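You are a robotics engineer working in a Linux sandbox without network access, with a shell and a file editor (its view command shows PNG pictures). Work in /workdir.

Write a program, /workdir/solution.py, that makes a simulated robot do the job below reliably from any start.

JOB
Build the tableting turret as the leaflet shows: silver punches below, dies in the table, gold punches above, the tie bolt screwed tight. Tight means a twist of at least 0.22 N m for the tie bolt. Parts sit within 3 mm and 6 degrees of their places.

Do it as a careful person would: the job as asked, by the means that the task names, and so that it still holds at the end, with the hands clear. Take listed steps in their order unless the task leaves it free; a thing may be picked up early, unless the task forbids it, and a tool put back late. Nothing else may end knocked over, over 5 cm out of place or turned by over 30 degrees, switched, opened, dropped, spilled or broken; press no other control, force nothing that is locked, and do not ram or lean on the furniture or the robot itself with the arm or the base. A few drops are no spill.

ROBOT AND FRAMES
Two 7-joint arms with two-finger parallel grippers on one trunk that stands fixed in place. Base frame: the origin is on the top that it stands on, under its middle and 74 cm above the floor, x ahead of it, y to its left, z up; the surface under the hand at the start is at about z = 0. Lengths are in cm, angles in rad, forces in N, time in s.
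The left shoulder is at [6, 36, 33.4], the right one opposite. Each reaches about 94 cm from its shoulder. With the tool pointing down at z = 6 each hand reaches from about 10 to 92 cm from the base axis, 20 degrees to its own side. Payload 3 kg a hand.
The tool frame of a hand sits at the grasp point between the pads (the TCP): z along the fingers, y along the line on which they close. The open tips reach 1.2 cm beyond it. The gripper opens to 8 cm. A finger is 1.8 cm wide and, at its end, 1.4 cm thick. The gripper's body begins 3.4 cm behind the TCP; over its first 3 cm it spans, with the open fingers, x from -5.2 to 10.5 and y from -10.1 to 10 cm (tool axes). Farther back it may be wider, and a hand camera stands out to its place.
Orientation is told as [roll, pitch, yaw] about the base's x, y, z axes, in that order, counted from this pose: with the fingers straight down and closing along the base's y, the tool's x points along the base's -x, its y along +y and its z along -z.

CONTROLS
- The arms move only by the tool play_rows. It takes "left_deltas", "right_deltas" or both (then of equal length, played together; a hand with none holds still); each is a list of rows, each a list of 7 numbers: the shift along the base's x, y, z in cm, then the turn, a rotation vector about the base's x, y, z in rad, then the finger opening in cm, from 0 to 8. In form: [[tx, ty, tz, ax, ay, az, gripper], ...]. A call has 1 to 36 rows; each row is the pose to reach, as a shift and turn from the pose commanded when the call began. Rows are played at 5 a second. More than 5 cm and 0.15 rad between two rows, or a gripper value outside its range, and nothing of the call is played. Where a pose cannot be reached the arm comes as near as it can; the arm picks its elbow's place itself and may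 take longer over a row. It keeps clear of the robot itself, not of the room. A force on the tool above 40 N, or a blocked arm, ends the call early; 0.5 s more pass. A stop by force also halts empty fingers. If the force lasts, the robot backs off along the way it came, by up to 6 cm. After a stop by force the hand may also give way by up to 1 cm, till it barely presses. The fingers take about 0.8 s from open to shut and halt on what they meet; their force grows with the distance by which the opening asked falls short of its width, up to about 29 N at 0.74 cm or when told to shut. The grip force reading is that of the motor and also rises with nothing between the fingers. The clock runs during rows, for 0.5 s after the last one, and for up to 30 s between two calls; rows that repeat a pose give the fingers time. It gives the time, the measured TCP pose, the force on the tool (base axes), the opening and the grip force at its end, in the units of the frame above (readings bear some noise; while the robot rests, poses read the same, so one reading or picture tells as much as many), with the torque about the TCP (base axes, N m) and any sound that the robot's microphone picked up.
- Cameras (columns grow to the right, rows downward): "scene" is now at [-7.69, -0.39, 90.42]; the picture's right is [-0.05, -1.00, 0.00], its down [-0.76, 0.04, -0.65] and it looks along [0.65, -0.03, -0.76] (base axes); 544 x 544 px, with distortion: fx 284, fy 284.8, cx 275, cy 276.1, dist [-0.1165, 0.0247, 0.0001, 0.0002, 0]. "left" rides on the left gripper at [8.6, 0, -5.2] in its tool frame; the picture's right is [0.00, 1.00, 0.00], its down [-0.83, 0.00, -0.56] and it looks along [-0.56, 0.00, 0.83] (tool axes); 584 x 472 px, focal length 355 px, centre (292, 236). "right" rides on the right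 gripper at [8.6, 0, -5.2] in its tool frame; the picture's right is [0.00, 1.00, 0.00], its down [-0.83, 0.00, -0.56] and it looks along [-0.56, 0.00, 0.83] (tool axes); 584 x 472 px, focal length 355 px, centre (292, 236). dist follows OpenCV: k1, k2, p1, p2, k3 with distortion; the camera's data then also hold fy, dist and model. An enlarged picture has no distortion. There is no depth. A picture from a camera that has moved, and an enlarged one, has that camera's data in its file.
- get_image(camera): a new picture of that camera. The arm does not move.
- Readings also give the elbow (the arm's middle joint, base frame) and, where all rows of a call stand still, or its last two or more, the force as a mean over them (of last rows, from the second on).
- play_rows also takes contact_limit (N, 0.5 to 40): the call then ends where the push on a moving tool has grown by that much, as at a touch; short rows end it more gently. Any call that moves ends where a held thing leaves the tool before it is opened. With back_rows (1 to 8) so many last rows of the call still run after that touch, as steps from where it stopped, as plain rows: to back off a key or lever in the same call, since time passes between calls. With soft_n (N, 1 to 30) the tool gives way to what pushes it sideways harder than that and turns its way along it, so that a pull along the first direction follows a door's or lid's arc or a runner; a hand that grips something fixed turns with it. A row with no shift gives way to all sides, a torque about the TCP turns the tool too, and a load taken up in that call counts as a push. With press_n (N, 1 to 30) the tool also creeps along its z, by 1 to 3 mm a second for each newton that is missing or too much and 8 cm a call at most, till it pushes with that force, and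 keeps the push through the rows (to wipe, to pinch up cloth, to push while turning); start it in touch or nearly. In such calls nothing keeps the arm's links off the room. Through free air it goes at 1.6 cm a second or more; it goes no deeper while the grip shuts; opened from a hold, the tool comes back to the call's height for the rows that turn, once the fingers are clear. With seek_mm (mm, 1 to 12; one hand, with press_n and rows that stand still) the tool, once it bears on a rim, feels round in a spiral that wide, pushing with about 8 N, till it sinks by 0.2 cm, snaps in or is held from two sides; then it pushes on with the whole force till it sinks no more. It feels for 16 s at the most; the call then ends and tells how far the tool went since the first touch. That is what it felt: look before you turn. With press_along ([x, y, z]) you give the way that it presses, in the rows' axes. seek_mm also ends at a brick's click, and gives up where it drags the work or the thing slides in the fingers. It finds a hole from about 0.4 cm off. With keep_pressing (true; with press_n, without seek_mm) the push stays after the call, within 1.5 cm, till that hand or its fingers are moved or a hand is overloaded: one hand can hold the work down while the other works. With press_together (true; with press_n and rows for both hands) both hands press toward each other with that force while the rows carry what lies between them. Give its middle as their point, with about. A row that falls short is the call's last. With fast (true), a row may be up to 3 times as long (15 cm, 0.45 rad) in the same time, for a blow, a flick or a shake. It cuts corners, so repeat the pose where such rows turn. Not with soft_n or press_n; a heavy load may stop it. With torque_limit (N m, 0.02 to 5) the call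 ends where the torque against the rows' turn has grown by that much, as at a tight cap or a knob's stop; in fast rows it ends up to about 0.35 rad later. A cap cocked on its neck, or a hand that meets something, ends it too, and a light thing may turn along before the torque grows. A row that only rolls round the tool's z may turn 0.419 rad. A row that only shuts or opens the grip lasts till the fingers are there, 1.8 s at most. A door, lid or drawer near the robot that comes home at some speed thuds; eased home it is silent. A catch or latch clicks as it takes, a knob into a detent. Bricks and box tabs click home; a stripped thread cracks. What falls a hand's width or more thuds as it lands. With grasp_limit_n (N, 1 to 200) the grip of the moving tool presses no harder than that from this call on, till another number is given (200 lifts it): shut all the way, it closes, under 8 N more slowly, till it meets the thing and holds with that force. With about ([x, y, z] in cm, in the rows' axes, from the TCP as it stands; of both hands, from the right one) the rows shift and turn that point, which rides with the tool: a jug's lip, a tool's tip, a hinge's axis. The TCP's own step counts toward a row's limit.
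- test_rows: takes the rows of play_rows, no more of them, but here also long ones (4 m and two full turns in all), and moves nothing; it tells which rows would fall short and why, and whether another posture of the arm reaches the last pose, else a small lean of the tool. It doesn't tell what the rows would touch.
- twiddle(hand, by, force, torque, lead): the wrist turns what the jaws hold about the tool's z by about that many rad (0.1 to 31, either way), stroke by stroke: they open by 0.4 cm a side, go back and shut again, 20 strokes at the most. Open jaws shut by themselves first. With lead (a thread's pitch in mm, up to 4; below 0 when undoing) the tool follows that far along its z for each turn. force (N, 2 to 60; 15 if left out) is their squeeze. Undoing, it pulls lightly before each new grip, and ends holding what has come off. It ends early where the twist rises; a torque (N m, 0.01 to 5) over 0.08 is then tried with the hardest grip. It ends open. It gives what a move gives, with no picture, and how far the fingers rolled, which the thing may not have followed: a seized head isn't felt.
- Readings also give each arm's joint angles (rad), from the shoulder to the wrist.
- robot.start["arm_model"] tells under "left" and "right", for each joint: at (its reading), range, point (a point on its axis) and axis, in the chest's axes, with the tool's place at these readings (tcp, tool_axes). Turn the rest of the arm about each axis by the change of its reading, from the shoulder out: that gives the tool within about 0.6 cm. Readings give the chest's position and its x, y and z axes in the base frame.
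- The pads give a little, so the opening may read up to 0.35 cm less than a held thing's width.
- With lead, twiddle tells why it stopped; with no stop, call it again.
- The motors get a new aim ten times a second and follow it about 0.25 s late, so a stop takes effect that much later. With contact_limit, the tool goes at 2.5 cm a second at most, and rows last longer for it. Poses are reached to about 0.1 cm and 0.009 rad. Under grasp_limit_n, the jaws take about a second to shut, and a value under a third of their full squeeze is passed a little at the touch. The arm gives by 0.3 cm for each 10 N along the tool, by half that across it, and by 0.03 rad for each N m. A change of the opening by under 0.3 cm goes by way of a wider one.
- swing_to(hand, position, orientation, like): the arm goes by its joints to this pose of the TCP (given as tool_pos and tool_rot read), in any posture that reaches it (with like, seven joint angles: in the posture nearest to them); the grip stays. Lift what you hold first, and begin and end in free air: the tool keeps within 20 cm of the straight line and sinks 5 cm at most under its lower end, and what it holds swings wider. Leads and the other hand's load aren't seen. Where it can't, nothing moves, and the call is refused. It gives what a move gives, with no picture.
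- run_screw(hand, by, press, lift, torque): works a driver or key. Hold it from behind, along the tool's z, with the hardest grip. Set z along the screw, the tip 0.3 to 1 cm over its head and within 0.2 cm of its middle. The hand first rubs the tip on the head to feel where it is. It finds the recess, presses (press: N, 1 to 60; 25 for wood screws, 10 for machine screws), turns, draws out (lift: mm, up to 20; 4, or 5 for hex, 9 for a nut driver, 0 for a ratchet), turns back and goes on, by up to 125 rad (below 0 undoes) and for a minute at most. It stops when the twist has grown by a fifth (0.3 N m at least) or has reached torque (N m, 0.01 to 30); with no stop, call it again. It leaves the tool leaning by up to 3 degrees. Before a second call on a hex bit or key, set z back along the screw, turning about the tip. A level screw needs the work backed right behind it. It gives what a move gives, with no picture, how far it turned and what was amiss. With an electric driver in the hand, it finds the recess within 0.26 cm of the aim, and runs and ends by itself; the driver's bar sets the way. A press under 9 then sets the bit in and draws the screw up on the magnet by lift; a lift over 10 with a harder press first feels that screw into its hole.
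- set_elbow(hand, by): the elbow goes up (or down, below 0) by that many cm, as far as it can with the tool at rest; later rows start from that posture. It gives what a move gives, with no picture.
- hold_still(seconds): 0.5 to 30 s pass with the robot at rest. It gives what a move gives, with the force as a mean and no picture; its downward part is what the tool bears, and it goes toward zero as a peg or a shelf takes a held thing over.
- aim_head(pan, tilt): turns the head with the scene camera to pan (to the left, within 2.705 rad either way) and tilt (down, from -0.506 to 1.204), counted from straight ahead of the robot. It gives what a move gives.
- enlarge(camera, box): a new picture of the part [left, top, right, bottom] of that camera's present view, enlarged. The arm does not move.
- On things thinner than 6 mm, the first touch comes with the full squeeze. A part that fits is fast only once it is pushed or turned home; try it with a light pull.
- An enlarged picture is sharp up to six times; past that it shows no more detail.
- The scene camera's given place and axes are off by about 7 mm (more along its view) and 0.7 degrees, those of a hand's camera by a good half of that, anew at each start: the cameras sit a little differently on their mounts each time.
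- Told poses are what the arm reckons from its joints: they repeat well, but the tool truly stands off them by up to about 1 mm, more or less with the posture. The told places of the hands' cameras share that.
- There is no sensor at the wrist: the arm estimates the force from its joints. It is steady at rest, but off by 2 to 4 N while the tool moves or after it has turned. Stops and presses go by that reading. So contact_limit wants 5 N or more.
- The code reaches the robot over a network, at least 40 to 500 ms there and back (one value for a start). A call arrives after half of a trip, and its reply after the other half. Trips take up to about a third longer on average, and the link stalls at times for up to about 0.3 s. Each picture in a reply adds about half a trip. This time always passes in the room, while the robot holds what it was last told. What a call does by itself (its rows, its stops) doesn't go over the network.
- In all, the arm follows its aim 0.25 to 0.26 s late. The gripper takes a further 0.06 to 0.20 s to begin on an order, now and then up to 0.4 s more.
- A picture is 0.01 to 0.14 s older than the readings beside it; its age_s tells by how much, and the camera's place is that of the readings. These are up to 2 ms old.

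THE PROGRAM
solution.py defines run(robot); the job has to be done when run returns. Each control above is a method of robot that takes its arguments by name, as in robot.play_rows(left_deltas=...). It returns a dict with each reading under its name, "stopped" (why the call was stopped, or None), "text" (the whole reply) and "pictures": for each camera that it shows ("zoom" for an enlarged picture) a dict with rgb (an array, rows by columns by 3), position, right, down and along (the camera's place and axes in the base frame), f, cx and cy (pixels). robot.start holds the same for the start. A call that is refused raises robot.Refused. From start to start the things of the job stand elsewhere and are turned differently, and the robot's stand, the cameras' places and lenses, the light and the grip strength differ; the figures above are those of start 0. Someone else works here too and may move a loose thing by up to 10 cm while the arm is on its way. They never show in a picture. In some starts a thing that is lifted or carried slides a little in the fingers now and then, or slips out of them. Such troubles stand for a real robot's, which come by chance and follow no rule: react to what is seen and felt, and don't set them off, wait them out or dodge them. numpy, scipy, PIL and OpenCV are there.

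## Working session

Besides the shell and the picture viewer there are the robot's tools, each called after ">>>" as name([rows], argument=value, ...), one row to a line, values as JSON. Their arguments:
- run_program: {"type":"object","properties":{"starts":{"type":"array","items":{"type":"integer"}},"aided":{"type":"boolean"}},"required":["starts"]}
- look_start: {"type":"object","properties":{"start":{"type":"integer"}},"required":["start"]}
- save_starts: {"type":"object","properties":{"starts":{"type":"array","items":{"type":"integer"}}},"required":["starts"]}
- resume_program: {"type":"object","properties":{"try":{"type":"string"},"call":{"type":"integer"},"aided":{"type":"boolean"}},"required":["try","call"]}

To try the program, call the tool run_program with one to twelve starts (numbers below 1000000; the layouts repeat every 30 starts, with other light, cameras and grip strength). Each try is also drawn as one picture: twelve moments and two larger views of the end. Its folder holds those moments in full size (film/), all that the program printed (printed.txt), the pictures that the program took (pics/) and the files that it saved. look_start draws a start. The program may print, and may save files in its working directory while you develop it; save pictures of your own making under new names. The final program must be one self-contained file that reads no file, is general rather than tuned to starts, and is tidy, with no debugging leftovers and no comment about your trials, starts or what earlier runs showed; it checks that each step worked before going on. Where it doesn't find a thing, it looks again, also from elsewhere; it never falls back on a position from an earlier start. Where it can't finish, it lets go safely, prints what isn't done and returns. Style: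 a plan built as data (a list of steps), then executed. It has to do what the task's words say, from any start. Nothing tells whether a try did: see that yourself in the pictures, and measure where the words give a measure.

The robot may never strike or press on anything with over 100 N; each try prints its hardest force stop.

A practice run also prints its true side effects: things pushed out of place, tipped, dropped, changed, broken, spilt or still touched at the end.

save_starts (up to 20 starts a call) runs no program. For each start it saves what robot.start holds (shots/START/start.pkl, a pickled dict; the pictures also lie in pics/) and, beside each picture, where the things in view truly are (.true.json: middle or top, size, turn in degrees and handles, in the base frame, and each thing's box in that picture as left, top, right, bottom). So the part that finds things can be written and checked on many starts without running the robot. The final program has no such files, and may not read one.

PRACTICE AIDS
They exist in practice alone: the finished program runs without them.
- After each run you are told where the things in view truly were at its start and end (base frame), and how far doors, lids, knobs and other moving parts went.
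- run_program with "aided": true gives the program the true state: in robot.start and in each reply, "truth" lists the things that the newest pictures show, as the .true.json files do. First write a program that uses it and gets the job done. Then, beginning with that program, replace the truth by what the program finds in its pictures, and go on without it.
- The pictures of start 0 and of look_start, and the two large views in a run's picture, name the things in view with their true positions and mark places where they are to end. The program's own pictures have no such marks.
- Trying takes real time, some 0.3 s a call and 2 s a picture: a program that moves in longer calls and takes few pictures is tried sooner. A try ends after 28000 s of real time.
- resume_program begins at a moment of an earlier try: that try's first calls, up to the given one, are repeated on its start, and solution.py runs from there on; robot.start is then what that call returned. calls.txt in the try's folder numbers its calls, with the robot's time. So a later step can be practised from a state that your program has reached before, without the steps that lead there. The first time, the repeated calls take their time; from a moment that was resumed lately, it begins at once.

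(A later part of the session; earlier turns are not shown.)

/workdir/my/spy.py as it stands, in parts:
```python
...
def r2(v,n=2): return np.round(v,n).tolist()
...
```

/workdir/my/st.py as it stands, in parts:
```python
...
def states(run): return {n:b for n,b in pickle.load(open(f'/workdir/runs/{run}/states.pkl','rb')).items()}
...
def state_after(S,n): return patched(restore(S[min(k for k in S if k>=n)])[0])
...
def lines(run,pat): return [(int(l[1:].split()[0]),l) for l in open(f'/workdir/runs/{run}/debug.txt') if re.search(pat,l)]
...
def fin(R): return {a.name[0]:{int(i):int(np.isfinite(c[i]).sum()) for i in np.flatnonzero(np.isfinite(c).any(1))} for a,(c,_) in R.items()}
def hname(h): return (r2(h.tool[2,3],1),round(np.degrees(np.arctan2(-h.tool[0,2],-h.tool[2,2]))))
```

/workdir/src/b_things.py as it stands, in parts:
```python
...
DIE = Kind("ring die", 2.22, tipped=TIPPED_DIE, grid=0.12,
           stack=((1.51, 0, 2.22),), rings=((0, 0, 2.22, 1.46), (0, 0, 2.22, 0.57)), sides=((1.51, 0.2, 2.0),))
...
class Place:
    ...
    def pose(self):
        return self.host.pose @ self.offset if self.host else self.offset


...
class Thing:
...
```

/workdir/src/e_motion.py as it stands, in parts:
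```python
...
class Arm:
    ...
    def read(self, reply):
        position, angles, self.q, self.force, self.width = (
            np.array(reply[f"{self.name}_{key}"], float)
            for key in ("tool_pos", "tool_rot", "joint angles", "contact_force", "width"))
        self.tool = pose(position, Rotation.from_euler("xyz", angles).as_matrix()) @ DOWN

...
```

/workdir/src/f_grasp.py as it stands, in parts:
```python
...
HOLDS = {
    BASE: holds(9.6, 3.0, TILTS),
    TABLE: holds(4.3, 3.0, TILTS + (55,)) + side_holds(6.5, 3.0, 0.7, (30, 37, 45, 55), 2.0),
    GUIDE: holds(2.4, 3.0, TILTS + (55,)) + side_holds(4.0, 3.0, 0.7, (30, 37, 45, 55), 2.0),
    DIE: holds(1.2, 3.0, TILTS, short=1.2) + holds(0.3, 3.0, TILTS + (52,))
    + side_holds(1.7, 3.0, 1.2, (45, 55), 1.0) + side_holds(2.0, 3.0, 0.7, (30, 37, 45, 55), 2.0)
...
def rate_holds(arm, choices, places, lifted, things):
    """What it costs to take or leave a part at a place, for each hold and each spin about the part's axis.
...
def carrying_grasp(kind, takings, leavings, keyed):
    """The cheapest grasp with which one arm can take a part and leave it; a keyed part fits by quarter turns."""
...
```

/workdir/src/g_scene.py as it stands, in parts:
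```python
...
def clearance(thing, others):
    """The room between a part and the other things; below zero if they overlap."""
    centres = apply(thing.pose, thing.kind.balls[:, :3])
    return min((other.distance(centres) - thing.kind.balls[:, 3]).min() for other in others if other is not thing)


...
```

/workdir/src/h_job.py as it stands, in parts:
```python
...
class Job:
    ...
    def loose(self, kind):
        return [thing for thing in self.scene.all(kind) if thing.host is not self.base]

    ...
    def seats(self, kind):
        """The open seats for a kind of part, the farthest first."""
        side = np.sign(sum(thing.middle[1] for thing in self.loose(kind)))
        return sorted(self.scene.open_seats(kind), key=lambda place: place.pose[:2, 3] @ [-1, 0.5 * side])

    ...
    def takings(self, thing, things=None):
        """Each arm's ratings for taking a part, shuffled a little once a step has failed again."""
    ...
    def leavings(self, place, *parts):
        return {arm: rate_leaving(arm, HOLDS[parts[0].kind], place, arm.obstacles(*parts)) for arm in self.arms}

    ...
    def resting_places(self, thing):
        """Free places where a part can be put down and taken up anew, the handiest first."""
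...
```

```bash
cd /workdir; export OMP_NUM_THREADS=1 OPENBLAS_NUM_THREADS=1; cp -r src /tmp/src_v5; cat > /tmp/a.py <<'E'
exec(open('/workdir/my/st.py').read())
S=states('030_start71'); print(sorted(S))
for l in lines('030_start71','take|put|site|TROUB')[:60]: print(l[1].rstrip()[:150])
j=state_after(S,196)
print([(t.kind.name,r2(t.middle,1)) for t in j.things])
d=j.loose(DIE)[0]
seat=j.seats(DIE)[0]; print(seat.pose[:3,3])
L=j.leavings(seat,d); print('leave',fin(L))
T=j.takings(d); print('take',fin(T))
for p in j.resting_places(d)[:40]:
    others=[o for o in j.things if o is not d]
    R=j.takings(Thing(DIE,p.pose,p),others)
    g=carrying_grasp(DIE,R,L,False)
    print(r2(p.pose[:3,3]),r2(p.pose[2,2]),g and (r2(g.cost),g.arm.name,hname(g.hold)))
E
python /tmp/a.py
```

```text
[0, 40, 51, 66, 81, 95, 110, 115, 130, 134, 150, 165, 180, 261, 265, 343, 348, 426, 430, 507, 511, 589, 593, 671]
[40 95s cpu148] site [-7.5, 2.5, 0.0] 10.92 [] 2
[40 95s cpu154] site [-9.0, -0.5, 0.0] 12.01 [] 1
[40 95s cpu160] site [-7.5, 5.5, 0.0] 12.39 [] 2
[40 95s cpu167] site [-9.0, -3.5, 0.0] 15.03 [] 1
[40 95s cpu175] site [-4.5, 5.0, 0.0] 15.83 [] 2
[40 95s cpu183] site [-5.5, 8.0, 0.0] 15.87 [] 2
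[40 95s cpu191] site [-8.5, 8.5, 0.0] 16.03 [] 2
[40 95s cpu193] take turret base [81.8, 5.0, 6.6] left cost 0.67 w 3.0 tilt 15
[51 144s cpu205] take lower punch [55.7, -18.0, 7.5] left cost 0.49 w 1.1 tilt 0
[57 168s cpu205]    put [76.8, 4.6, 1.2] cost 0.3
[66 182s cpu210] take lower punch [54.6, -12.6, 7.5] left cost 0.44 w 1.1 tilt 0
[72 197s cpu211]    put [72.9, 8.3, 1.2] cost 0.23
[81 211s cpu215] take lower punch [56.7, -23.4, 7.5] left cost 0.51 w 1.1 tilt 0
[87 225s cpu215]    put [73.1, 0.6, 1.2] cost 0.25
[95 239s cpu218] take lower punch [57.8, -28.8, 7.5] left cost 0.93 w 1.1 tilt 15
[101 252s cpu219]    put [69.2, 4.4, 1.2] cost 0.37
[115 278s cpu222] take die table [72.4, -14.7, 3.8] left cost 1.0 w 3.0 tilt 15
[121 291s cpu223]    put [73.0, 4.5, 12.4] cost 0.33
[134 316s cpu297] take ring die [69.3, -24.8, 1.1] right cost 2.2 w 3.0 tilt 15
[141 360s cpu297]    put [72.9, 8.2, 13.2] cost 1.04
[150 382s cpu347] take ring die [63.5, -49.1, 1.1] right cost 1.38 w 3.0 tilt 0
[157 425s cpu347]    put [73.1, 0.7, 13.2] cost 0.9
[165 438s cpu376] take ring die [58.2, -37.3, 1.1] right cost 1.29 w 3.0 tilt 0
[171 477s cpu376]    put [69.2, 4.4, 13.2] cost 0.87
[180 490s cpu395] take ring die [88.1, -6.4, 1.1] right cost 4.2 w 3.0 tilt 45
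[187 520s cpu395]    put [77.0, -16.0, 0.0] cost 0.68
[196 539s cpu422] take ring die [77.1, -16.0, 1.1] right cost 0.47 w 3.0 tilt 0
[202 571s cpu422]    put [77.0, -16.0, 0.0] cost 0.16
[209 581s cpu443] take ring die [77.0, -16.0, 1.1] right cost 0.31 w 3.0 tilt 0
[215 610s cpu443]    put [77.0, -16.0, 0.0] cost 0.16
[222 619s cpu462] take ring die [77.0, -16.0, 1.1] right cost 0.31 w 3.0 tilt 0
[228 646s cpu462]    put [77.0, -16.0, 0.0] cost 0.16
[235 656s cpu482] take ring die [77.0, -15.9, 1.1] right cost 0.31 w 3.0 tilt 0
[241 684s cpu482]    put [77.0, -16.0, 0.0] cost 0.16
[248 694s cpu505] take ring die [76.9, -16.0, 1.1] right cost 0.32 w 3.0 tilt 0
[254 725s cpu505]    put [77.0, -16.0, 0.0] cost 0.16
[261 735s cpu506] TROUBLE no ring die can be taken to its seat
[265 742s cpu533] take ring die [76.9, -15.9, 1.1] right cost 0.36 w 3.0 tilt 0
[271 778s cpu533]    put [77.0, -16.0, 0.0] cost 0.16
[278 787s cpu555] take ring die [77.0, -16.1, 1.1] right cost 0.31 w 3.0 tilt 0
[284 818s cpu556]    put [77.0, -16.0, 0.0] cost 0.16
[291 827s cpu577] take ring die [77.1, -16.0, 1.1] right cost 0.31 w 3.0 tilt 0
[297 857s cpu577]    put [77.0, -16.0, 0.0] cost 0.15
[304 867s cpu600] take ring die [77.0, -16.0, 1.1] right cost 0.31 w 3.0 tilt 0
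[310 899s cpu601]    put [77.0, -16.0, 0.0] cost 0.16
[317 908s cpu624] take ring die [77.0, -16.0, 1.1] right cost 0.31 w 3.0 tilt 0
[323 940s cpu624]    put [77.0, -16.0, 0.0] cost 0.16
[330 949s cpu644] take ring die [77.0, -16.1, 1.1] right cost 0.31 w 3.0 tilt 0
[336 977s cpu644]    put [77.0, -16.0, 0.0] cost 0.16
[343 986s cpu645] TROUBLE no ring die can be taken to its seat
[348 996s cpu672] take ring die [77.1, -16.0, 1.1] right cost 0.62 w 3.0 tilt 0
[354 1032s cpu672]    put [77.0, -16.0, 0.0] cost 0.16
[361 1042s cpu693] take ring die [77.0, -16.0, 1.1] right cost 0.88 w 3.0 tilt 0
[367 1072s cpu693]    put [77.0, -16.0, 0.0] cost 0.16
[374 1082s cpu717] take ring die [77.1, -16.0, 1.1] right cost 1.01 w 3.0 tilt 0
[380 1115s cpu717]    put [77.0, -16.0, 0.0] cost 0.16
[387 1125s cpu741] take ring die [77.0, -16.0, 1.1] right cost 0.81 w 3.0 tilt 15
[393 1159s cpu742]    put [77.0, -16.0, 0.0] cost 0.19
[400 1168s cpu765] take ring die [77.0, -16.0, 1.1] right cost 0.6 w 3.0 tilt 0
[406 1200s cpu765]    put [77.0, -16.0, 0.0] cost 0.17
[('head pole', [0.0, 0.0, 2.5]), ('arm pedestal', [6.0, 36.0, 19.5]), ('arm pedestal', [6.0, -36.0, 19.5]), ('lower punch block', [56.2, -20.7, 1.5]), ('lower punch', [69.2, 4.4, 7.9]), ('lower punch', [73.1, 0.7, 7.9]), ('lower punch', [76.8, 4.6, 7.9]), ('lower punch', [72.9, 8.3, 7.9]), ('upper punch block', [61.9, 16.8, 2.7]), ('upper punch', [61.3, 5.8, 7.5]), ('upper punch', [61.6, 11.3, 7.5]), ('upper punch', [61.9, 16.8, 7.5]), ('upper punch', [62.2, 22.3, 7.5]), ('leaflet', [48.6, -3.0, 0.0]), ('what the leaflet hides', [48.6, -3.1, 0.0]), ('turret base', [73.0, 4.5, 6.6]), ('die table', [73.0, 4.5, 16.3]), ('punch guide', [84.6, 24.5, 2.2]), ('tray', [74.4, -35.6, 0.5]), ('ring die', [76.9, -16.0, 1.1]), ('ring die',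 [72.9, 8.3, 14.3]), ('ring die', [69.2, 4.4, 14.3]), ('ring die', [73.1, 0.7, 14.3]), ('tie bolt', [49.6, 27.3, 1.2])]
[76.7771917   4.56666611 13.21999191]
leave {'l': {0: 10}, 'r': {}}
take {'l': {}, 'r': {0: 24, 1: 21, 2: 15, 3: 9, 4: 21, 5: 13, 6: 24, 7: 21, 8: 15, 9: 9, 10: 21, 11: 13, 12: 9, 13: 9, 14: 9, 15: 15, 16: 10, 17: 9, 18: 9}}
[77.04, -16.0, 0.0] 1.0 None
[75.93, -16.0, 1.51] 0.0 None
[77.04, -17.11, 1.51] 0.0 None
[78.15, -16.0, 1.51] 0.0 None
[77.04, -14.89, 1.51] 0.0 None
[69.04, -14.0, 0.0] 1.0 None
[67.93, -14.0, 1.51] 0.0 None
[69.04, -15.11, 1.51] 0.0 None
[70.15, -14.0, 1.51] 0.0 None
[69.04, -12.89, 1.51] 0.0 None
[55.04, -44.0, 0.0] 1.0 None
[53.93, -44.0, 1.51] 0.0 None
[55.04, -45.11, 1.51] 0.0 None
[56.15, -44.0, 1.51] 0.0 None
[55.04, -42.89, 1.51] 0.0 None
[47.04, -46.0, 0.0] 1.0 None
[45.93, -46.0, 1.51] 0.0 None
[47.04, -47.11, 1.51] 0.0 None
[48.15, -46.0, 1.51] 0.0 None
[47.04, -44.89, 1.51] 0.0 None
[77.04, 40.0, 0.0] 1.0 (1.58, 'left', (2.4, 0))
[75.93, 40.0, 1.51] 0.0 None
[77.04, 38.89, 1.51] 0.0 None
[78.15, 40.0, 1.51] 0.0 None
[77.04, 41.11, 1.51] 0.0 None
[69.04, 42.0, 0.0] 1.0 (1.59, 'left', (2.4, 0))
[67.93, 42.0, 1.51] 0.0 None
[69.04, 40.89, 1.51] 0.0 None
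[70.15, 42.0, 1.51] 0.0 None
[69.04, 43.11, 1.51] 0.0 None
[61.04, 44.0, 0.0] 1.0 (1.63, 'left', (2.4, 0))
[59.93, 44.0, 1.51] 0.0 None
[61.04, 42.89, 1.51] 0.0 None
[62.15, 44.0, 1.51] 0.0 None
[61.04, 45.11, 1.51] 0.0 None
[53.04, 46.0, 0.0] 1.0 (1.72, 'left', (2.4, 0))
[51.93, 46.0, 1.51] 0.0 None
[53.04, 44.89, 1.51] 0.0 None
[54.15, 46.0, 1.51] 0.0 None
[53.04, 47.11, 1.51] 0.0 None
```

```bash
cd /workdir; cat src/g_scene.py
```

```text
# ---------------------------------------------------------------- keeping track of the things

VIEWS = np.array([turn(azimuth * Z) @ turn(tilt * Y) @ turn(roll * Z) @ DOWN for tilt in (0, 0.3, 0.55, 0.8)
                  for azimuth in around(8 if tilt else 1) for roll in around(8)])
SWEEP = [np.array([x, y, 0]) for x, y in ((0, 24), (0, 0), (0, -24), (14, -36), (14, 36), (-14, 14), (-14, -14))]
SURE, LIKELY = 0.75, 0.55   # how well pictures have to bear a thing out
SEATED = 0.4                # a part that is seen this near to a place in a hole rests there


def area_round(point, reach):
    return np.clip([point[:2] - reach, point[:2] + reach], *BENCH)


def distinct(things):
    """The things in the order of their support, without those that stand where a surer one does."""
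    kept = []
    for thing in sorted(things, key=lambda thing: -thing.support):
        if all(norm(thing.middle - other.middle) > 2.5 for other in kept):
            kept.append(thing)
    return kept


def clearance(thing, others):
    """The room between a part and the other things; below zero if they overlap."""
    centres = apply(thing.pose, thing.kind.balls[:, :3])
    return min((other.distance(centres) - thing.kind.balls[:, 3]).min() for other in others if other is not thing)


def reaches_into(part, hole):
    """Whether a part stands in a hole, or leans in it no more than the hole allows."""
    foot, axis = (part.pose - hole.pose)[:3, 3], part.pose[:3, 2]
    mouth = foot + axis * (hole.depth - foot[2]) / max(axis[2], 0.1)
    return -0.5 < foot[2] < hole.depth + 0.5 and norm(foot[:2]) < 1 and norm(mouth[:2]) < 0.6 + 0.2 * min(foot[2], 2)


class Scene:
    """What stands on the bench, and the looking that keeps this up to date."""

    def __init__(self, robot):
        self.things = [Thing(POLE, pose())]
        self.arms = [Arm(name, robot, self.things) for name in ("left", "right")]
        for arm, other in zip(self.arms, self.arms[::-1]):
            arm.other = other
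            self.things.append(Thing(PEDESTAL, pose(arm.kinematics.shoulder * [1, 1, 0])))
        self.lost = []              # things that are not where they were
        self.zone = BENCH           # the part of the bench that belongs to this job

    def all(self, *kinds):
        return [thing for thing in self.things if thing.kind in kinds]

    def solid(self, *but):
        return [thing for thing in self.things if thing.kind not in (UNSEEN, BEHIND_LEAFLET) and thing not in but]

    def look(self, point, distance, earlier=(), slant=0.0):
        """A picture of a point from about this distance and slant, and from elsewhere than the earlier pictures."""
        ways = -VIEWS[:, :3, 2]
        bias = 2.5 * np.abs(np.arccos(ways[:, 2].clip(0, 1)) - slant)
        for picture in earlier:
            bias += 4 * np.exp(-(norm(ways - unit(picture.eye - point), axis=1) / (0.3 + 0.4 * slant)) ** 2)
        for thing in self.solid(*self.lost):
            bias += 3 * thing.hides(point + distance * ways, point + Z, 0.3)
        for reach in (distance, 1.3 * distance, 1.7 * distance):
            options = []
            for arm in self.arms:
                costs, postures = arm.rate_poses(pose(point) @ VIEWS @ pose(-reach * Z) @ inv(arm.lens.mount))
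                options.append((np.min(costs + bias), arm, postures[np.argmin(costs + bias)]))
            cost, arm, posture = min(options, key=lambda option: option[0])
            if np.isfinite(cost):
                arm.travel(posture)
                return arm.picture()
        raise Trouble("no camera can be brought to look there")

    def close_ups(self, point):
        first = self.look(point, 26, (), 0.55)
        return [first, self.look(point, 26, [first], 0.55)]

    # -- the first look round

    def survey(self):
        """Finds the racks and the leaflet, calibrates the cameras on the racks, and finds the loose parts."""
        unseen = Thing(UNSEEN, pose(28 * Z))
        self.things[:] = self.all(POLE, PEDESTAL) + [unseen]
        for arm in self.arms:
            arm.lens.error = np.zeros(7)
            arm.line(pose(max(44 - arm.tool[2, 3], 0) * Z) @ arm.aim, 20)
        views = (self.look(BENCH.mean(0) @ [X, Y] + offset, 55) for offset in SWEEP)
        overview = [next(views) for _ in range(3)]
        for kind, punch in STOCK.items():
            rack, = self.discover(kind, 1, BENCH, overview, views, self.judge_rack)
            self.things += [Thing(punch, slot.pose, slot) for slot in slots(rack, punch)]
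        middle = np.mean([rack.pose[:3, 3] for rack in self.all(*STOCK)], axis=0)
        leaflet, = self.discover(LEAFLET, 1, area_round(middle, 22), overview, views,
                                 lambda guess, _: self.judge_apart(guess, overview))
        self.things.append(Thing(BEHIND_LEAFLET, leaflet.pose))
        unseen.pose = pose(15 * Z)

        middle -= 16 * leaflet.pose[:3, 1]
        self.zone, close_ups = area_round(middle, np.array([36, 60])), []
        views = (self.look(middle - offset, 46) for offset in SWEEP)
        for arm in self.arms[::-1]:
            overview.append(next(views))
            close_ups += self.circle_rack(arm)
        overview.append(next(views))
        self.calibrate(overview + close_ups, 2.0)
        fit(leaflet, overview, self.solid(), 1.5)
        for kind, count in ((BASE, 1), (TABLE, 1), (GUIDE, 1), (TRAY, 0), (DIE, 4), (BOLT, 1)):
            self.discover(kind, count, self.zone, overview, views,
                          lambda guess, picture: self.judge_part(guess, picture, overview + close_ups))
        self.calibrate(overview + close_ups, 0.45)
        self.things.remove(unseen)

    def discover(self, kind, count, area, overview, views, judge):
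        """Adds the things of a kind that the overview shows, taking more views until there are so many."""
        others, guesses, searched = self.solid(), [], 0
        while True:
            for picture in overview[searched:]:
                for rest in [lying(kind), pose()] if kind is BOLT else [pose()]:
                    guesses += [(guess, picture) for guess in search(kind, rest, picture, area, others, 5 + 2 * count)]
            for guess, picture in guesses:
                guess.support = judge(guess, picture)
            found, searched = [], len(overview)
            DEBUG(kind.name, [(t.middle.round(1).tolist(), round(np.degrees(heading(t.pose))), round(float(t.support), 2)) for t in distinct([g for g, _ in guesses])[:count + 2]])
            for guess in distinct([guess for guess, _ in guesses]):
                if guess.support > 0.6 and (not kind.stack or clearance(guess, others) > -1):
                    found.append(guess)
            if len(found) >= count:
                self.things += found[:max(count, 1)]
                return found[:count]
            overview += [view for view in [next(views, None)] if view]
            if len(overview) == searched:
                raise Trouble(f"{count - len(found)} {kind.name} could not be found")

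    def judge_rack(self, rack, picture):
        punches = [Thing(STOCK[rack.kind], slot.pose) for slot in slots(rack, STOCK[rack.kind])]
        stock = np.mean([fit(punch, [picture], [rack] + punches, 0.3) for punch in punches])
        return (0.7 * fit(rack, [picture], self.solid() + punches, 0.3) + 0.3 * stock) ** 2

    def judge_apart(self, thing, pictures):
        """How well the pictures bear a thing out if each of them may have it in a slightly different place."""
        twins = [fit_nearby(thing, [picture], self.solid(), 1.2) for picture in pictures]
        shares = [visible_edges(picture, thing, self.solid())[2] + 1e-6 for picture in pictures]
        return np.average([twin.support for twin in twins], weights=shares)

    def judge_part(self, part, picture, pictures):
        if part.kind is BOLT and part.upright:
            top = pose(apply(part.pose, [BOLT.height * Z])[0])
            scan(part, top @ LEANS @ pose(-BOLT.height * Z), pictures, self.solid())
            return fit(part, pictures, self.solid(), 0.3, FREE)
        if part.kind is DIE and any(tray.distance(part.pose[None, :3, 3] + 0.1 * Z) < 0 for tray in self.all(TRAY)):
            ray = picture.eye - part.middle
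            part.pose = pose(TRAY_FLOOR * ray / ray[2]) @ part.pose
        return fit(part, pictures, self.solid(), 0.4)

    def circle_rack(self, arm):
        """Pictures of a rack from several sides and heights."""
        rounds = []
        for rack in self.all(*STOCK):
            way = rack.middle - arm.kinematics.shoulder
            rounds.append(arm.rate_poses(np.array([
                pose(rack.pose[:3, 3] + z * Z) @ turn((np.arctan2(way[1], way[0]) + arm.side * angle) * Z) @ DOWN
                for angle, z in ((1.6, 24), (0, 24), (-1.6, 24), (-3.1, 24), (-3.1, 38))])))
        costs, postures = min(rounds, key=lambda option: option[0].clip(0, 3).sum())
        pictures = []
        for posture in postures[np.isfinite(costs)]:
            arm.travel(posture)
            pictures.append(arm.picture())
        return pictures

    def calibrate(self, pictures, reach):
        """Corrects the cameras' mounts and the things' places until all pictures agree."""
        sightings, others = [], self.solid()
        for picture in pictures:
            for thing in self.all(*STOCK, *PLATES, UPPER, LOWER):
                if visible_edges(picture, thing, others)[2] > 0.4 and (reach < 1 or thing.kind is not LOWER):
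                    twin = fit_nearby(thing, [picture], others, reach)
                    if twin.support > 0.7:
                        sightings += [replace(s, thing=thing) for s in sight(picture, twin, self.solid(thing), 0.1)]
        if len(sightings) < 8:
            raise Trouble("the cameras could not be calibrated")
        for width in (3, 1, 0.3, 0.2):
            adjust(sightings, width, ON_TABLE, [arm.lens for arm in self.arms])
        DEBUG("calibrated", len(sightings), [(a.lens.error * [1, 1, 1, 100, 100, 100, 100]).round(2).tolist() for a in self.arms])

    # -- what sits where

    @property
    def base(self):
        return self.all(BASE)[0]

    def seated(self, *kinds):
        return [thing for kind in kinds for thing in self.all(kind) if thing.host is self.base]

    def vacant(self, kind, places):
        taken = [thing.place.pose for thing in self.all(kind) if thing.host and thing not in self.lost]
        return [place for place in places if all(norm((place.pose - T)[:2, 3]) > 1 for T in taken)]

    def open_seats(self, kind):
        seat = SEATS[kind]
        return self.vacant(kind, [Place(pose(station + seat.height * Z), self.base, seat.depth)
                                  for station in (STATIONS if seat.count > 1 else [0 * Z])])

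    def open_slots(self, kind):
        return self.vacant(kind, slots(self.all(SLOTS[kind][0])[0], kind)) if kind in SLOTS else []

    def group(self, thing):
        """The thing and all that sits together with it in the turret or a rack."""
        return [other for other in self.things if (other.host or other) is (thing.host or thing)]

    def shift(self, thing, new_pose):
        move = new_pose @ inv(thing.pose)
        for other in self.group(thing):
            other.pose = move @ other.pose

    # -- checking

    def confirm(self, thing, picture, reach):
        """Refines the place of a part that is about to be taken or has just been put on the bench."""
        twin = fit_nearby(thing, [picture], self.solid(), reach)
        DEBUG("   seen", r2(twin.support), "moved", r2(twin.middle - thing.middle), SPY.true(twin))
        if twin.support < 0.5:
            raise Trouble(f"the {thing.kind.name} is not where it should be", *filter(None, [thing.host, thing]))
        if thing.upright and not thing.kind.period:
            twin.pose = pose(twin.middle - thing.middle) @ thing.pose
        thing.pose = twin.pose

    def confirm_host(self, host, pictures):
        """Refines the place of the turret or a rack, if the pictures show enough of it from above."""
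        face = host.pose[:3, 3] + host.kind.face * Z
        pictures = [picture for picture in pictures if unit(picture.eye - face)[2] > 0.4]
        if not pictures:
            return
        share = max(visible_edges(picture, host, self.solid())[2] for picture in pictures)
        twin = fit_nearby(host, pictures, self.solid(), 0.75 if share > 0.5 else 0.3)
        DEBUG("   host", r2(share), r2(twin.support), "moved", r2(twin.middle - host.middle), SPY.true(twin))
        if twin.support > LIKELY and share > 0.28:
            self.shift(host, twin.pose)
        elif share > 0.5:
            raise Trouble(f"the {host.kind.name} is not where it should be", host)

    def confirm_grip(self, arm, picture):
        """Tells whether the part is still held as it was taken, and corrects the hold if it has slid."""
        thing, others = arm.held, self.solid(arm.held)
        if abs(arm.grip[2, 1]) > 0.9:           # held by its faces, a die cannot swing
            return True
        twin = fit_in_hand(thing, arm.tool, picture, others)
        gain = twin.support - fit(replace(thing), [picture], others, 0.12, 0.04 * FREE)
        DEBUG("   held", SPY.true(thing), "grip", r2(deviation(twin, thing.pose)), r2(twin.support), r2(gain), "w", arm.width)
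        if deviation(twin, thing.pose) < 0.55 or twin.support < SURE or gain < 0.08:
            return True
        thing.pose, arm.grip = twin.pose, inv(twin.pose) @ arm.tool
        arm.hold = replace(arm.hold, tool=arm.grip)
        return False

    def rests(self, part, pictures):
        """Whether the pictures show a part all the way down in its hole."""
        others = self.solid(part)
        twin = fit_in_hole(part, pictures, others)
        DEBUG("   rest", part.kind.name, r2(twin.support), "moved", r2(twin.middle - part.middle), SPY.true(part))
        return twin.support > 0.6 and deviation(twin, part.pose) < 0.3 and not is_mere_hole(twin, pictures, others)

    def confirm_rest(self, part, pictures):
        """Checks that a part rests in its hole, and looks closer if the pictures leave doubt."""
        place = part.place
        if not self.rests(part, pictures):
            self.find(part)
            if not part.host or deviation(part, place.pose) > SEATED:
                raise Trouble(f"the {part.kind.name} does not rest at its place")

    # -- finding again

    def find(self, *things):
        """Finds these things and all that are lost, looking where they should be and then ever farther off."""
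        self.lost += things
        while self.lost:
            thing, finds = self.lost[0], []
            sure = min(SURE + 0.08 * thing.losses, 0.92)
            for views, lead in self.leads(thing):
                if all(norm(lead.middle - spot) > 2.5 for spot, _ in finds):
                    with suppress(Trouble):
                        finds.append((lead.middle, self.examine(thing, lead)))
                if any(found.support > max(sure - 0.02 * views, LIKELY) for _, found in finds):
                    break
            best = max((found for _, found in finds), key=lambda found: found.support, default=None)
            if not best or best.support < LIKELY:
                raise Trouble(f"the {thing.kind.name} could not be found")
            self.adopt(thing, best)
            thing.losses += 1
            self.lost = [other for other in self.lost if other is not thing]
            DEBUG("   found", thing.kind.name, r2(thing.middle), "lean", r2(np.degrees(lean(thing.pose))), bool(thing.host), SPY.true(thing))

    def leads(self, thing):
        """Things that may be the lost one, each with the number of views from above that it took."""
        yield 0, thing
        last = thing.middle * [1, 1, 0]
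        spots = sorted(spots_in(self.zone + [[12, 16], [0, -16]], 25), key=lambda spot: norm(spot - last))
        pictures = []
        for spot in [last, last] + spots:
            with suppress(Trouble):
                pictures.append(self.look(spot, 45, pictures))
                for guess in distinct(self.guesses(thing, pictures[-1], spot, 26))[:2]:
                    if guess.support > 0.5:
                        yield len(pictures), guess

    def bystanders(self, thing):
        """The things that are known to be where they were, even if this one has moved."""
        return self.solid(*self.lost, *(self.group(thing) if thing.kind.period else []))

    def guesses(self, thing, picture, point, reach):
        """What looks like the thing, resting level on the bench or on another thing near this point."""
        kind, others = thing.kind, self.bystanders(thing)
        floors = [(0, area_round(point, reach))]
        if kind in (TABLE, GUIDE):
            floors.append((SEATS[kind].height, area_round(point, reach)))
        for other in self.all(TRAY, *PLATES, *STOCK) if kind is DIE else []:
            if norm((other.middle - point)[:2]) < reach + other.kind.radius:
                level = TRAY_FLOOR if other.kind is TRAY else other.pose[2, 3] + other.kind.face
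                floors.append((level, area_round(other.middle, other.kind.radius + 2)))
        rests = [pose()] if kind.period else [pose(), lying(kind)]
        return [guess for level, area in floors for rest in rests
                for guess in search(kind, pose(level * Z) @ rest, picture, area, others, 4)
                if self.can_rest(guess, others)]

    def holes(self, kind):
        return self.open_seats(kind) + self.open_slots(kind) if kind in SEATS else []

    def can_rest(self, part, others):
        """Whether a part has room where it is, and something under it; parts can reach into their holes."""
        centres, radii = apply(part.pose, part.kind.balls[:, :3]), part.kind.balls[:, 3]
        if any(reaches_into(part, hole) for hole in self.holes(part.kind)):
            return gaps(centres, radii, [other for other in others if other.kind is part.kind]).min() > -0.7
        x, y, _ = apply(inv(self.all(LEAFLET)[0].pose), [part.middle])[0]
        room = gaps(centres, radii, others)
        if (abs(x) < 24 and y > 2) or room.min(initial=0) < -0.7:
            return False
        touching = room < 0.6
        borne = touching & (gaps(centres - 0.3 * Z, radii, others) < room - 0.2)
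        footing = ((centres[touching] - part.middle) @ SPINS[:, :3, 0].T).max(0, initial=-np.inf).min()
        return part.kind.period > 0 or (borne.any() and footing > -2)

    def examine(self, thing, lead):
        """The best account of the thing that two close views of a lead give; a plain one counts for more."""
        kind, pictures, others = thing.kind, self.close_ups(lead.middle), self.bystanders(thing)
        guesses = [guess for picture in pictures for guess in self.guesses(thing, picture, lead.middle, 7 + kind.size)]
        fits = distinct([fit_nearby(guess, pictures, others, 0.45) for guess in distinct(guesses)[:4] + [lead]])
        for hole in self.holes(kind):
            if norm((hole.pose[:3, 3] - lead.middle)[:2]) < 8:
                part = Thing(kind, hole.pose, hole)
                fits += [part, fit_in_hole(part, pictures, others)]
        options = [(0.12 if twin.host else 0.05, twin) for twin in fits if twin.support]
        if kind in SEATS:
            options += [(0, fit_freely(twin, views, others)) for twin in fits for views in (pictures, pictures[::-1])]
        for twin in distinct(fits) if kind is DIE else []:
            options += [(0, replace(die, support=die.support - 0.05))
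                        for die in tumbled(kind, twin.middle, pictures, others, 4)]
        for _, twin in options:
            twin.support -= 0.025 * max(norm((twin.middle - lead.middle)[:2]) - 6, 0)
            if not twin.host and min(visible_edges(picture, twin, others)[2] for picture in pictures) < 0.3:
                twin.support *= 0.8
        options = [(bonus + twin.support, twin) for bonus, twin in options
                   if self.can_rest(twin, others) and not is_mere_hole(twin, pictures, others)]
        DEBUG("   examined", r2(lead.middle, 1), [(r2(t.middle, 1), round(np.degrees(lean(t.pose))), r2(s)) for s, t in sorted(options, key=lambda o: -o[0])[:3]])
        return max(options, key=lambda option: option[0], default=(0, replace(lead, support=0)))[1]

    def adopt(self, thing, found):
        """Takes over where a thing was found; a plate that is still on the turret shows where that has gone."""
        kind, T = thing.kind, found.pose
        if kind.period:
            spin = heading(thing.pose) - heading(T)
            T = T @ turn((spin - wrap(spin, kind.period)) * Z)
            level = pose(T[:3, 3] * [1, 1, 0] + thing.pose[2, 3] * Z) @ turn(heading(T) * Z)
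            if kind not in SEATS or (thing.host and deviation(found, level) < SEATED):
                return self.shift(thing, level)
        thing.pose, thing.place = T, None
        for hole in self.holes(kind):
            if deviation(thing, hole.pose) < SEATED:
                thing.pose, thing.place = hole.pose, hole
```

```bash
cd /workdir; cat src/a_head.py; cat my/rehearse.py; cat my/reh.sh
```

```text
"""Builds the tableting turret: lower punches, die table, dies, guide, tie bolt, upper punches.

Lengths are in cm and angles in rad. A pose is a 4 x 4 matrix in the base frame. A part's own
frame stands at the middle of its underside, with z up as it sits in the finished turret.
"""
from collections import Counter
from contextlib import suppress
from copy import copy
from dataclasses import dataclass, replace

import cv2
import numpy as np
from scipy import fft, ndimage
from scipy.sparse import csgraph
from scipy.spatial.transform import Rotation

X, Y, Z = np.eye(3)
QUARTER = np.pi / 2
BENCH = np.array([[-5.0, -56.0], [104.0, 56.0]])        # the part of the bench that the hands can reach


class Trouble(Exception):
    """A step did not work out; it may be tried again once the things that it lost track of are found."""

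    def __init__(self, what, *lost):
        super().__init__(what)
        self.lost = lost


# ---------------------------------------------------------------- poses

def unit(v):
    return v / np.maximum(np.linalg.norm(v, axis=-1, keepdims=True), 1e-12)


def pose(position=(0, 0, 0), axes=np.eye(3)):
    T = np.eye(4)
    T[:3, :3], T[:3, 3] = axes, position
    return T


def turn(rotvec):
    return pose(axes=Rotation.from_rotvec(rotvec).as_matrix())


def shifts(way, first, last, step):
    return np.array([pose(length * way) for length in np.arange(first, last + 1e-6, step)])


def rotvec(T):
    return Rotation.from_matrix(T[:3, :3]).as_rotvec()


def apply(T, points):
    """Points (n x 3) carried by one pose or by a stack of poses."""
    return np.asarray(points, float) @ np.swapaxes(T[..., :3, :3], -1, -2) + T[..., None, :3, 3]


def heading(T):
    return np.arctan2(T[1, 0], T[0, 0])


def roll_pitch_yaw(T):
    level = turn(-heading(T) * Z) @ T
    return [float(a) for a in (np.arctan2(-level[1, 2], level[1, 1]), np.arctan2(-level[2, 0], level[0, 0]), heading(T))]


def lean(T):
    return np.arccos(np.clip(T[2, 2], -1, 1))


def wrap(angle, period=2 * np.pi):
    return (angle + period / 2) % period - period / 2


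def around(count):
    return np.arange(count) * 2 * np.pi / count


def cheapest(spots, costs, spacing, count):
    """The indices of the cheapest spots that lie at least so far apart."""
    chosen, costs = [], costs.copy()
    while len(chosen) < count and np.isfinite(costs.min()):
        chosen.append(costs.argmin())
        costs[norm(spots - spots[chosen[-1]], axis=1) < spacing] = np.inf
    return chosen


def spots_in(area, step):
    xs, ys = (np.arange(low, high + 1e-6, step) for low, high in np.transpose(area))
    return np.array([(x, y, 0) for x in xs for y in ys])


inv = np.linalg.inv
norm = np.linalg.norm
DOWN = pose(axes=np.diag([-1.0, 1.0, -1.0]))


# runs the plan on the kinematic mock with perfect vision
exec(open('/workdir/my/load.py').read())
for f in('mock','spy'): exec(open(f'/workdir/my/{f}.py').read())
import re,ast
SV={}
for blk in re.split(r'\n(?=\d+ L)',open('/workdir/my/survey.txt').read()):
    SV[int(blk.split()[0])]={m[1]:ast.literal_eval(m[2]) for m in re.finditer(r'     ([a-z ]+) (\[\(.*\)\]) ',blk)}
def world(n):
    tr=SV[n];W=[]
    for k in (BASE,TABLE,GUIDE,DIE):
        W+=[Thing(k,pose([*c[:2],0.4*(k is DIE and c[2]>1.3)])@turn(np.radians(y)*Z)) for c,y,_ in tr[k.name]]
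    while sum(t.kind is DIE for t in W)<4: W.append(Thing(DIE,pose((17.9,48.6,0))))
    for k,rk in((LOWER,LOWER_RACK),(UPPER,UPPER_RACK)):
        c=np.array([t[0] for t in tr[k.name]]);d=c[3]-c[0];c=c.mean(0) if k is LOWER else c[2]
        r=Thing(rk,pose([*c[:2],0])@turn(np.arctan2(d[1],d[0])*Z));W+=[r]+[Thing(k,s.pose,s) for s in slots(r,k)]
    T=pose((49,-3,0))@turn(QUARTER*Z) if W[0].pose[0,3]>50 else pose((51,1,0))@turn(-QUARTER*Z)
    for f in glob.glob(f'/workdir/runs/*_start{n}/world.pkl'):
        w=dict(pickle.load(open(f,'rb')));T=w['leaflet'];W.append(Thing(TRAY,w['tray']))
    W+=[Thing(LEAFLET,T),Thing(BEHIND_LEAFLET,T)]
    c,y,t=tr['tie bolt'][0]
    W.append(Thing(BOLT,pose([*c[:2],0])@turn(np.radians(y-90)*Z)@(lying(BOLT) if t>40 else pose())))
    for f in glob.glob(f'/workdir/runs/*_start{n}/world.pkl'): W[-1].pose=w['tie bolt']
    return W
def go(n,mod=None):
    R=Spy(Mock(n))
    def survey(s):
        s.things+=world(n); b=s.all(BASE)[0].pose[0,3]; s.zone=area_round(np.array([76 if b>50 else 25,0]),np.array([36,60]))
        if mod: mod(s)
    Scene.survey=survey
    def find(s,t=None):
        if t is None: return
        a=min(s.arms,key=lambda a:a.tool[2,3]);k,p=apply(t.pose,[12.6*Z,1.5*Z]);g=a.tool[:3,3]+1.6*unit((a.tool[:3,3]-p)*[1,1,0])
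        t.pose=pose(k)@turn((np.arctan2(*(g-k)[1::-1])-np.arctan2(*(p-k)[1::-1]))*Z)@pose(-k)@t.pose
    Scene.find=find
    def conf(s,*a): return True
    Scene.confirm=Scene.confirm_host=Scene.confirm_grip=Scene.rests=conf
    def take(s,t,g,l,real=TAKE): R.r.shut=lambda h:g.hold.width; real(s,t,g,l)
    Job.take=take
    Mock.twiddle=lambda s,**k:dict(s.st,stopped='torque')
    run(R)
FAILED=[]
def route(s,g,real=Arm.route):
    r=real(s,g)
    if r is None: f=io.BytesIO(); Keeper(f).dump((s,g)); FAILED.append(zlib.compress(f.getvalue()))
    return r
Arm.route=route
TAKE=Job.take;TRIES=2
if sys.argv[0].endswith('rehearse.py'):
  for n in map(int,sys.argv[1:]):
    OUT=open(f'/tmp/reh{n}.txt','w',1); t=time.time(); print('==',n,end=' ')
    try: go(n)
    except (Exception,SystemExit): traceback.print_exc(-2); break
    L=open(f'/tmp/reh{n}.txt').read(); pickle.dump((STATES,FAILED),open(f'/tmp/reh{n}.pkl','wb')); STATES.clear(); FAILED.clear()
    print('   ',re.findall(r'drag .*',L),SPY.n,'calls',round(time.time()-t),'s',' '.join(f'{m[0][0]}{m[1][0]}{m[2][0].upper()}{m[4]}({float(m[3]):.1f})' for m in re.findall(r'take (\w+) (\w+) \[.*\] (\w+) cost (\S+) w \S+ tilt (\S+)',L)),flush=True)
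#!/bin/bash
# reh.sh "a b c" "d e f"
cd /workdir; export OMP_NUM_THREADS=1 OPENBLAS_NUM_THREADS=1
python my/rehearse.py $1 > /tmp/ra.txt 2>&1 & python my/rehearse.py $2 > /tmp/rb.txt 2>&1; wait; cat /tmp/ra.txt /tmp/rb.txt
```

```bash
cd /workdir; export OMP_NUM_THREADS=1 OPENBLAS_NUM_THREADS=1; cat > /tmp/a.py <<'E'
exec(open('/workdir/my/st.py').read())
S=states('030_start71')
j=state_after(S,196)
print(j.scene.zone)
d=j.loose(DIE)[0]
others=[o for o in j.things if o is not d]
ys=np.arange(-30,31,4)
print('   ',' '.join(f'{y:3d}' for y in ys))
for x in range(24,86,4):
    row=[]
    for y in ys:
        t=Thing(DIE,pose((x,y,0)))
        if clearance(t,others)<1: row.append('  #');continue
        s=''
        for a in j.arms:
            c,_=rate_holds(a,HOLDS[DIE][:1],[t.pose],pose(3*Z)@t.pose,others)
            s+=a.name[0] if np.isfinite(c).any() else ''
        row.append(f'{s or ".":>3}')
    print(f'{x:3d}',' '.join(row))
E
python /tmp/a.py; grep -n "LEAFLET" src/b_things.py
```

```text
[[ 39.04496403 -56.        ]
 [104.          56.        ]]
    -30 -26 -22 -18 -14 -10  -6  -2   2   6  10  14  18  22  26  30
 24   #   #   #   #   #   #   #   #   #   #   #   #   #   #   #   .
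 28   .   .   #   #   #   #   #   #   #   #   #   #   .   .   .   .
 32   .   .   #   #   #   #   #   #   #   #   #   #   .   .   .   .
 36   .   .   .   #   #   #   #   #   #   .   .   .   .   .   l   l
 40   r   .   .   .   .   .   .   .   .   .   .   .   .   .   l   l
 44   r   #   #   #   #   #   #   #   #   #   #   #   #   .   l  lr
 48   r   #   #   #   #   #   #   #   #   #   #   #   #   #   #   #
 52   r   #   #   #   #   #  lr  lr  lr  lr   .   .  lr  lr   #   #
 56   #   #   #   #   #   #  lr  lr   #   #   #   #   .   .   l   l
 60   #   #   #   #   #  lr  lr  lr   #   #   #   #   #   #   #   #
 64   r   r   r  lr  lr  lr  lr   .   #   #   #   #   #   #   #   #
 68   #   r   r   r   r  lr  lr   #   #   #   #   .   l   .   #   #
 72   #   r   r   r   r   r   .   #   #   #   #   #   l   l   l   l
 76   #   r   r   r   r   r   .   #   #   #   #   #   l   l   l   l
 80   #   r   r   r   r   r   .   #   #   #   #   l   l   #   #   #
 84   r   r   r   .   .   .   .   .   .   .   .   .   #   #   #   #
101:LEAFLET = Kind("leaflet", 0.0, 2 * np.pi, grid=0.5,
104:BEHIND_LEAFLET = Kind("what the leaflet hides", 0.0, boxes=((pose((0, 20, 12)), np.array([17, 5, 12])),
```

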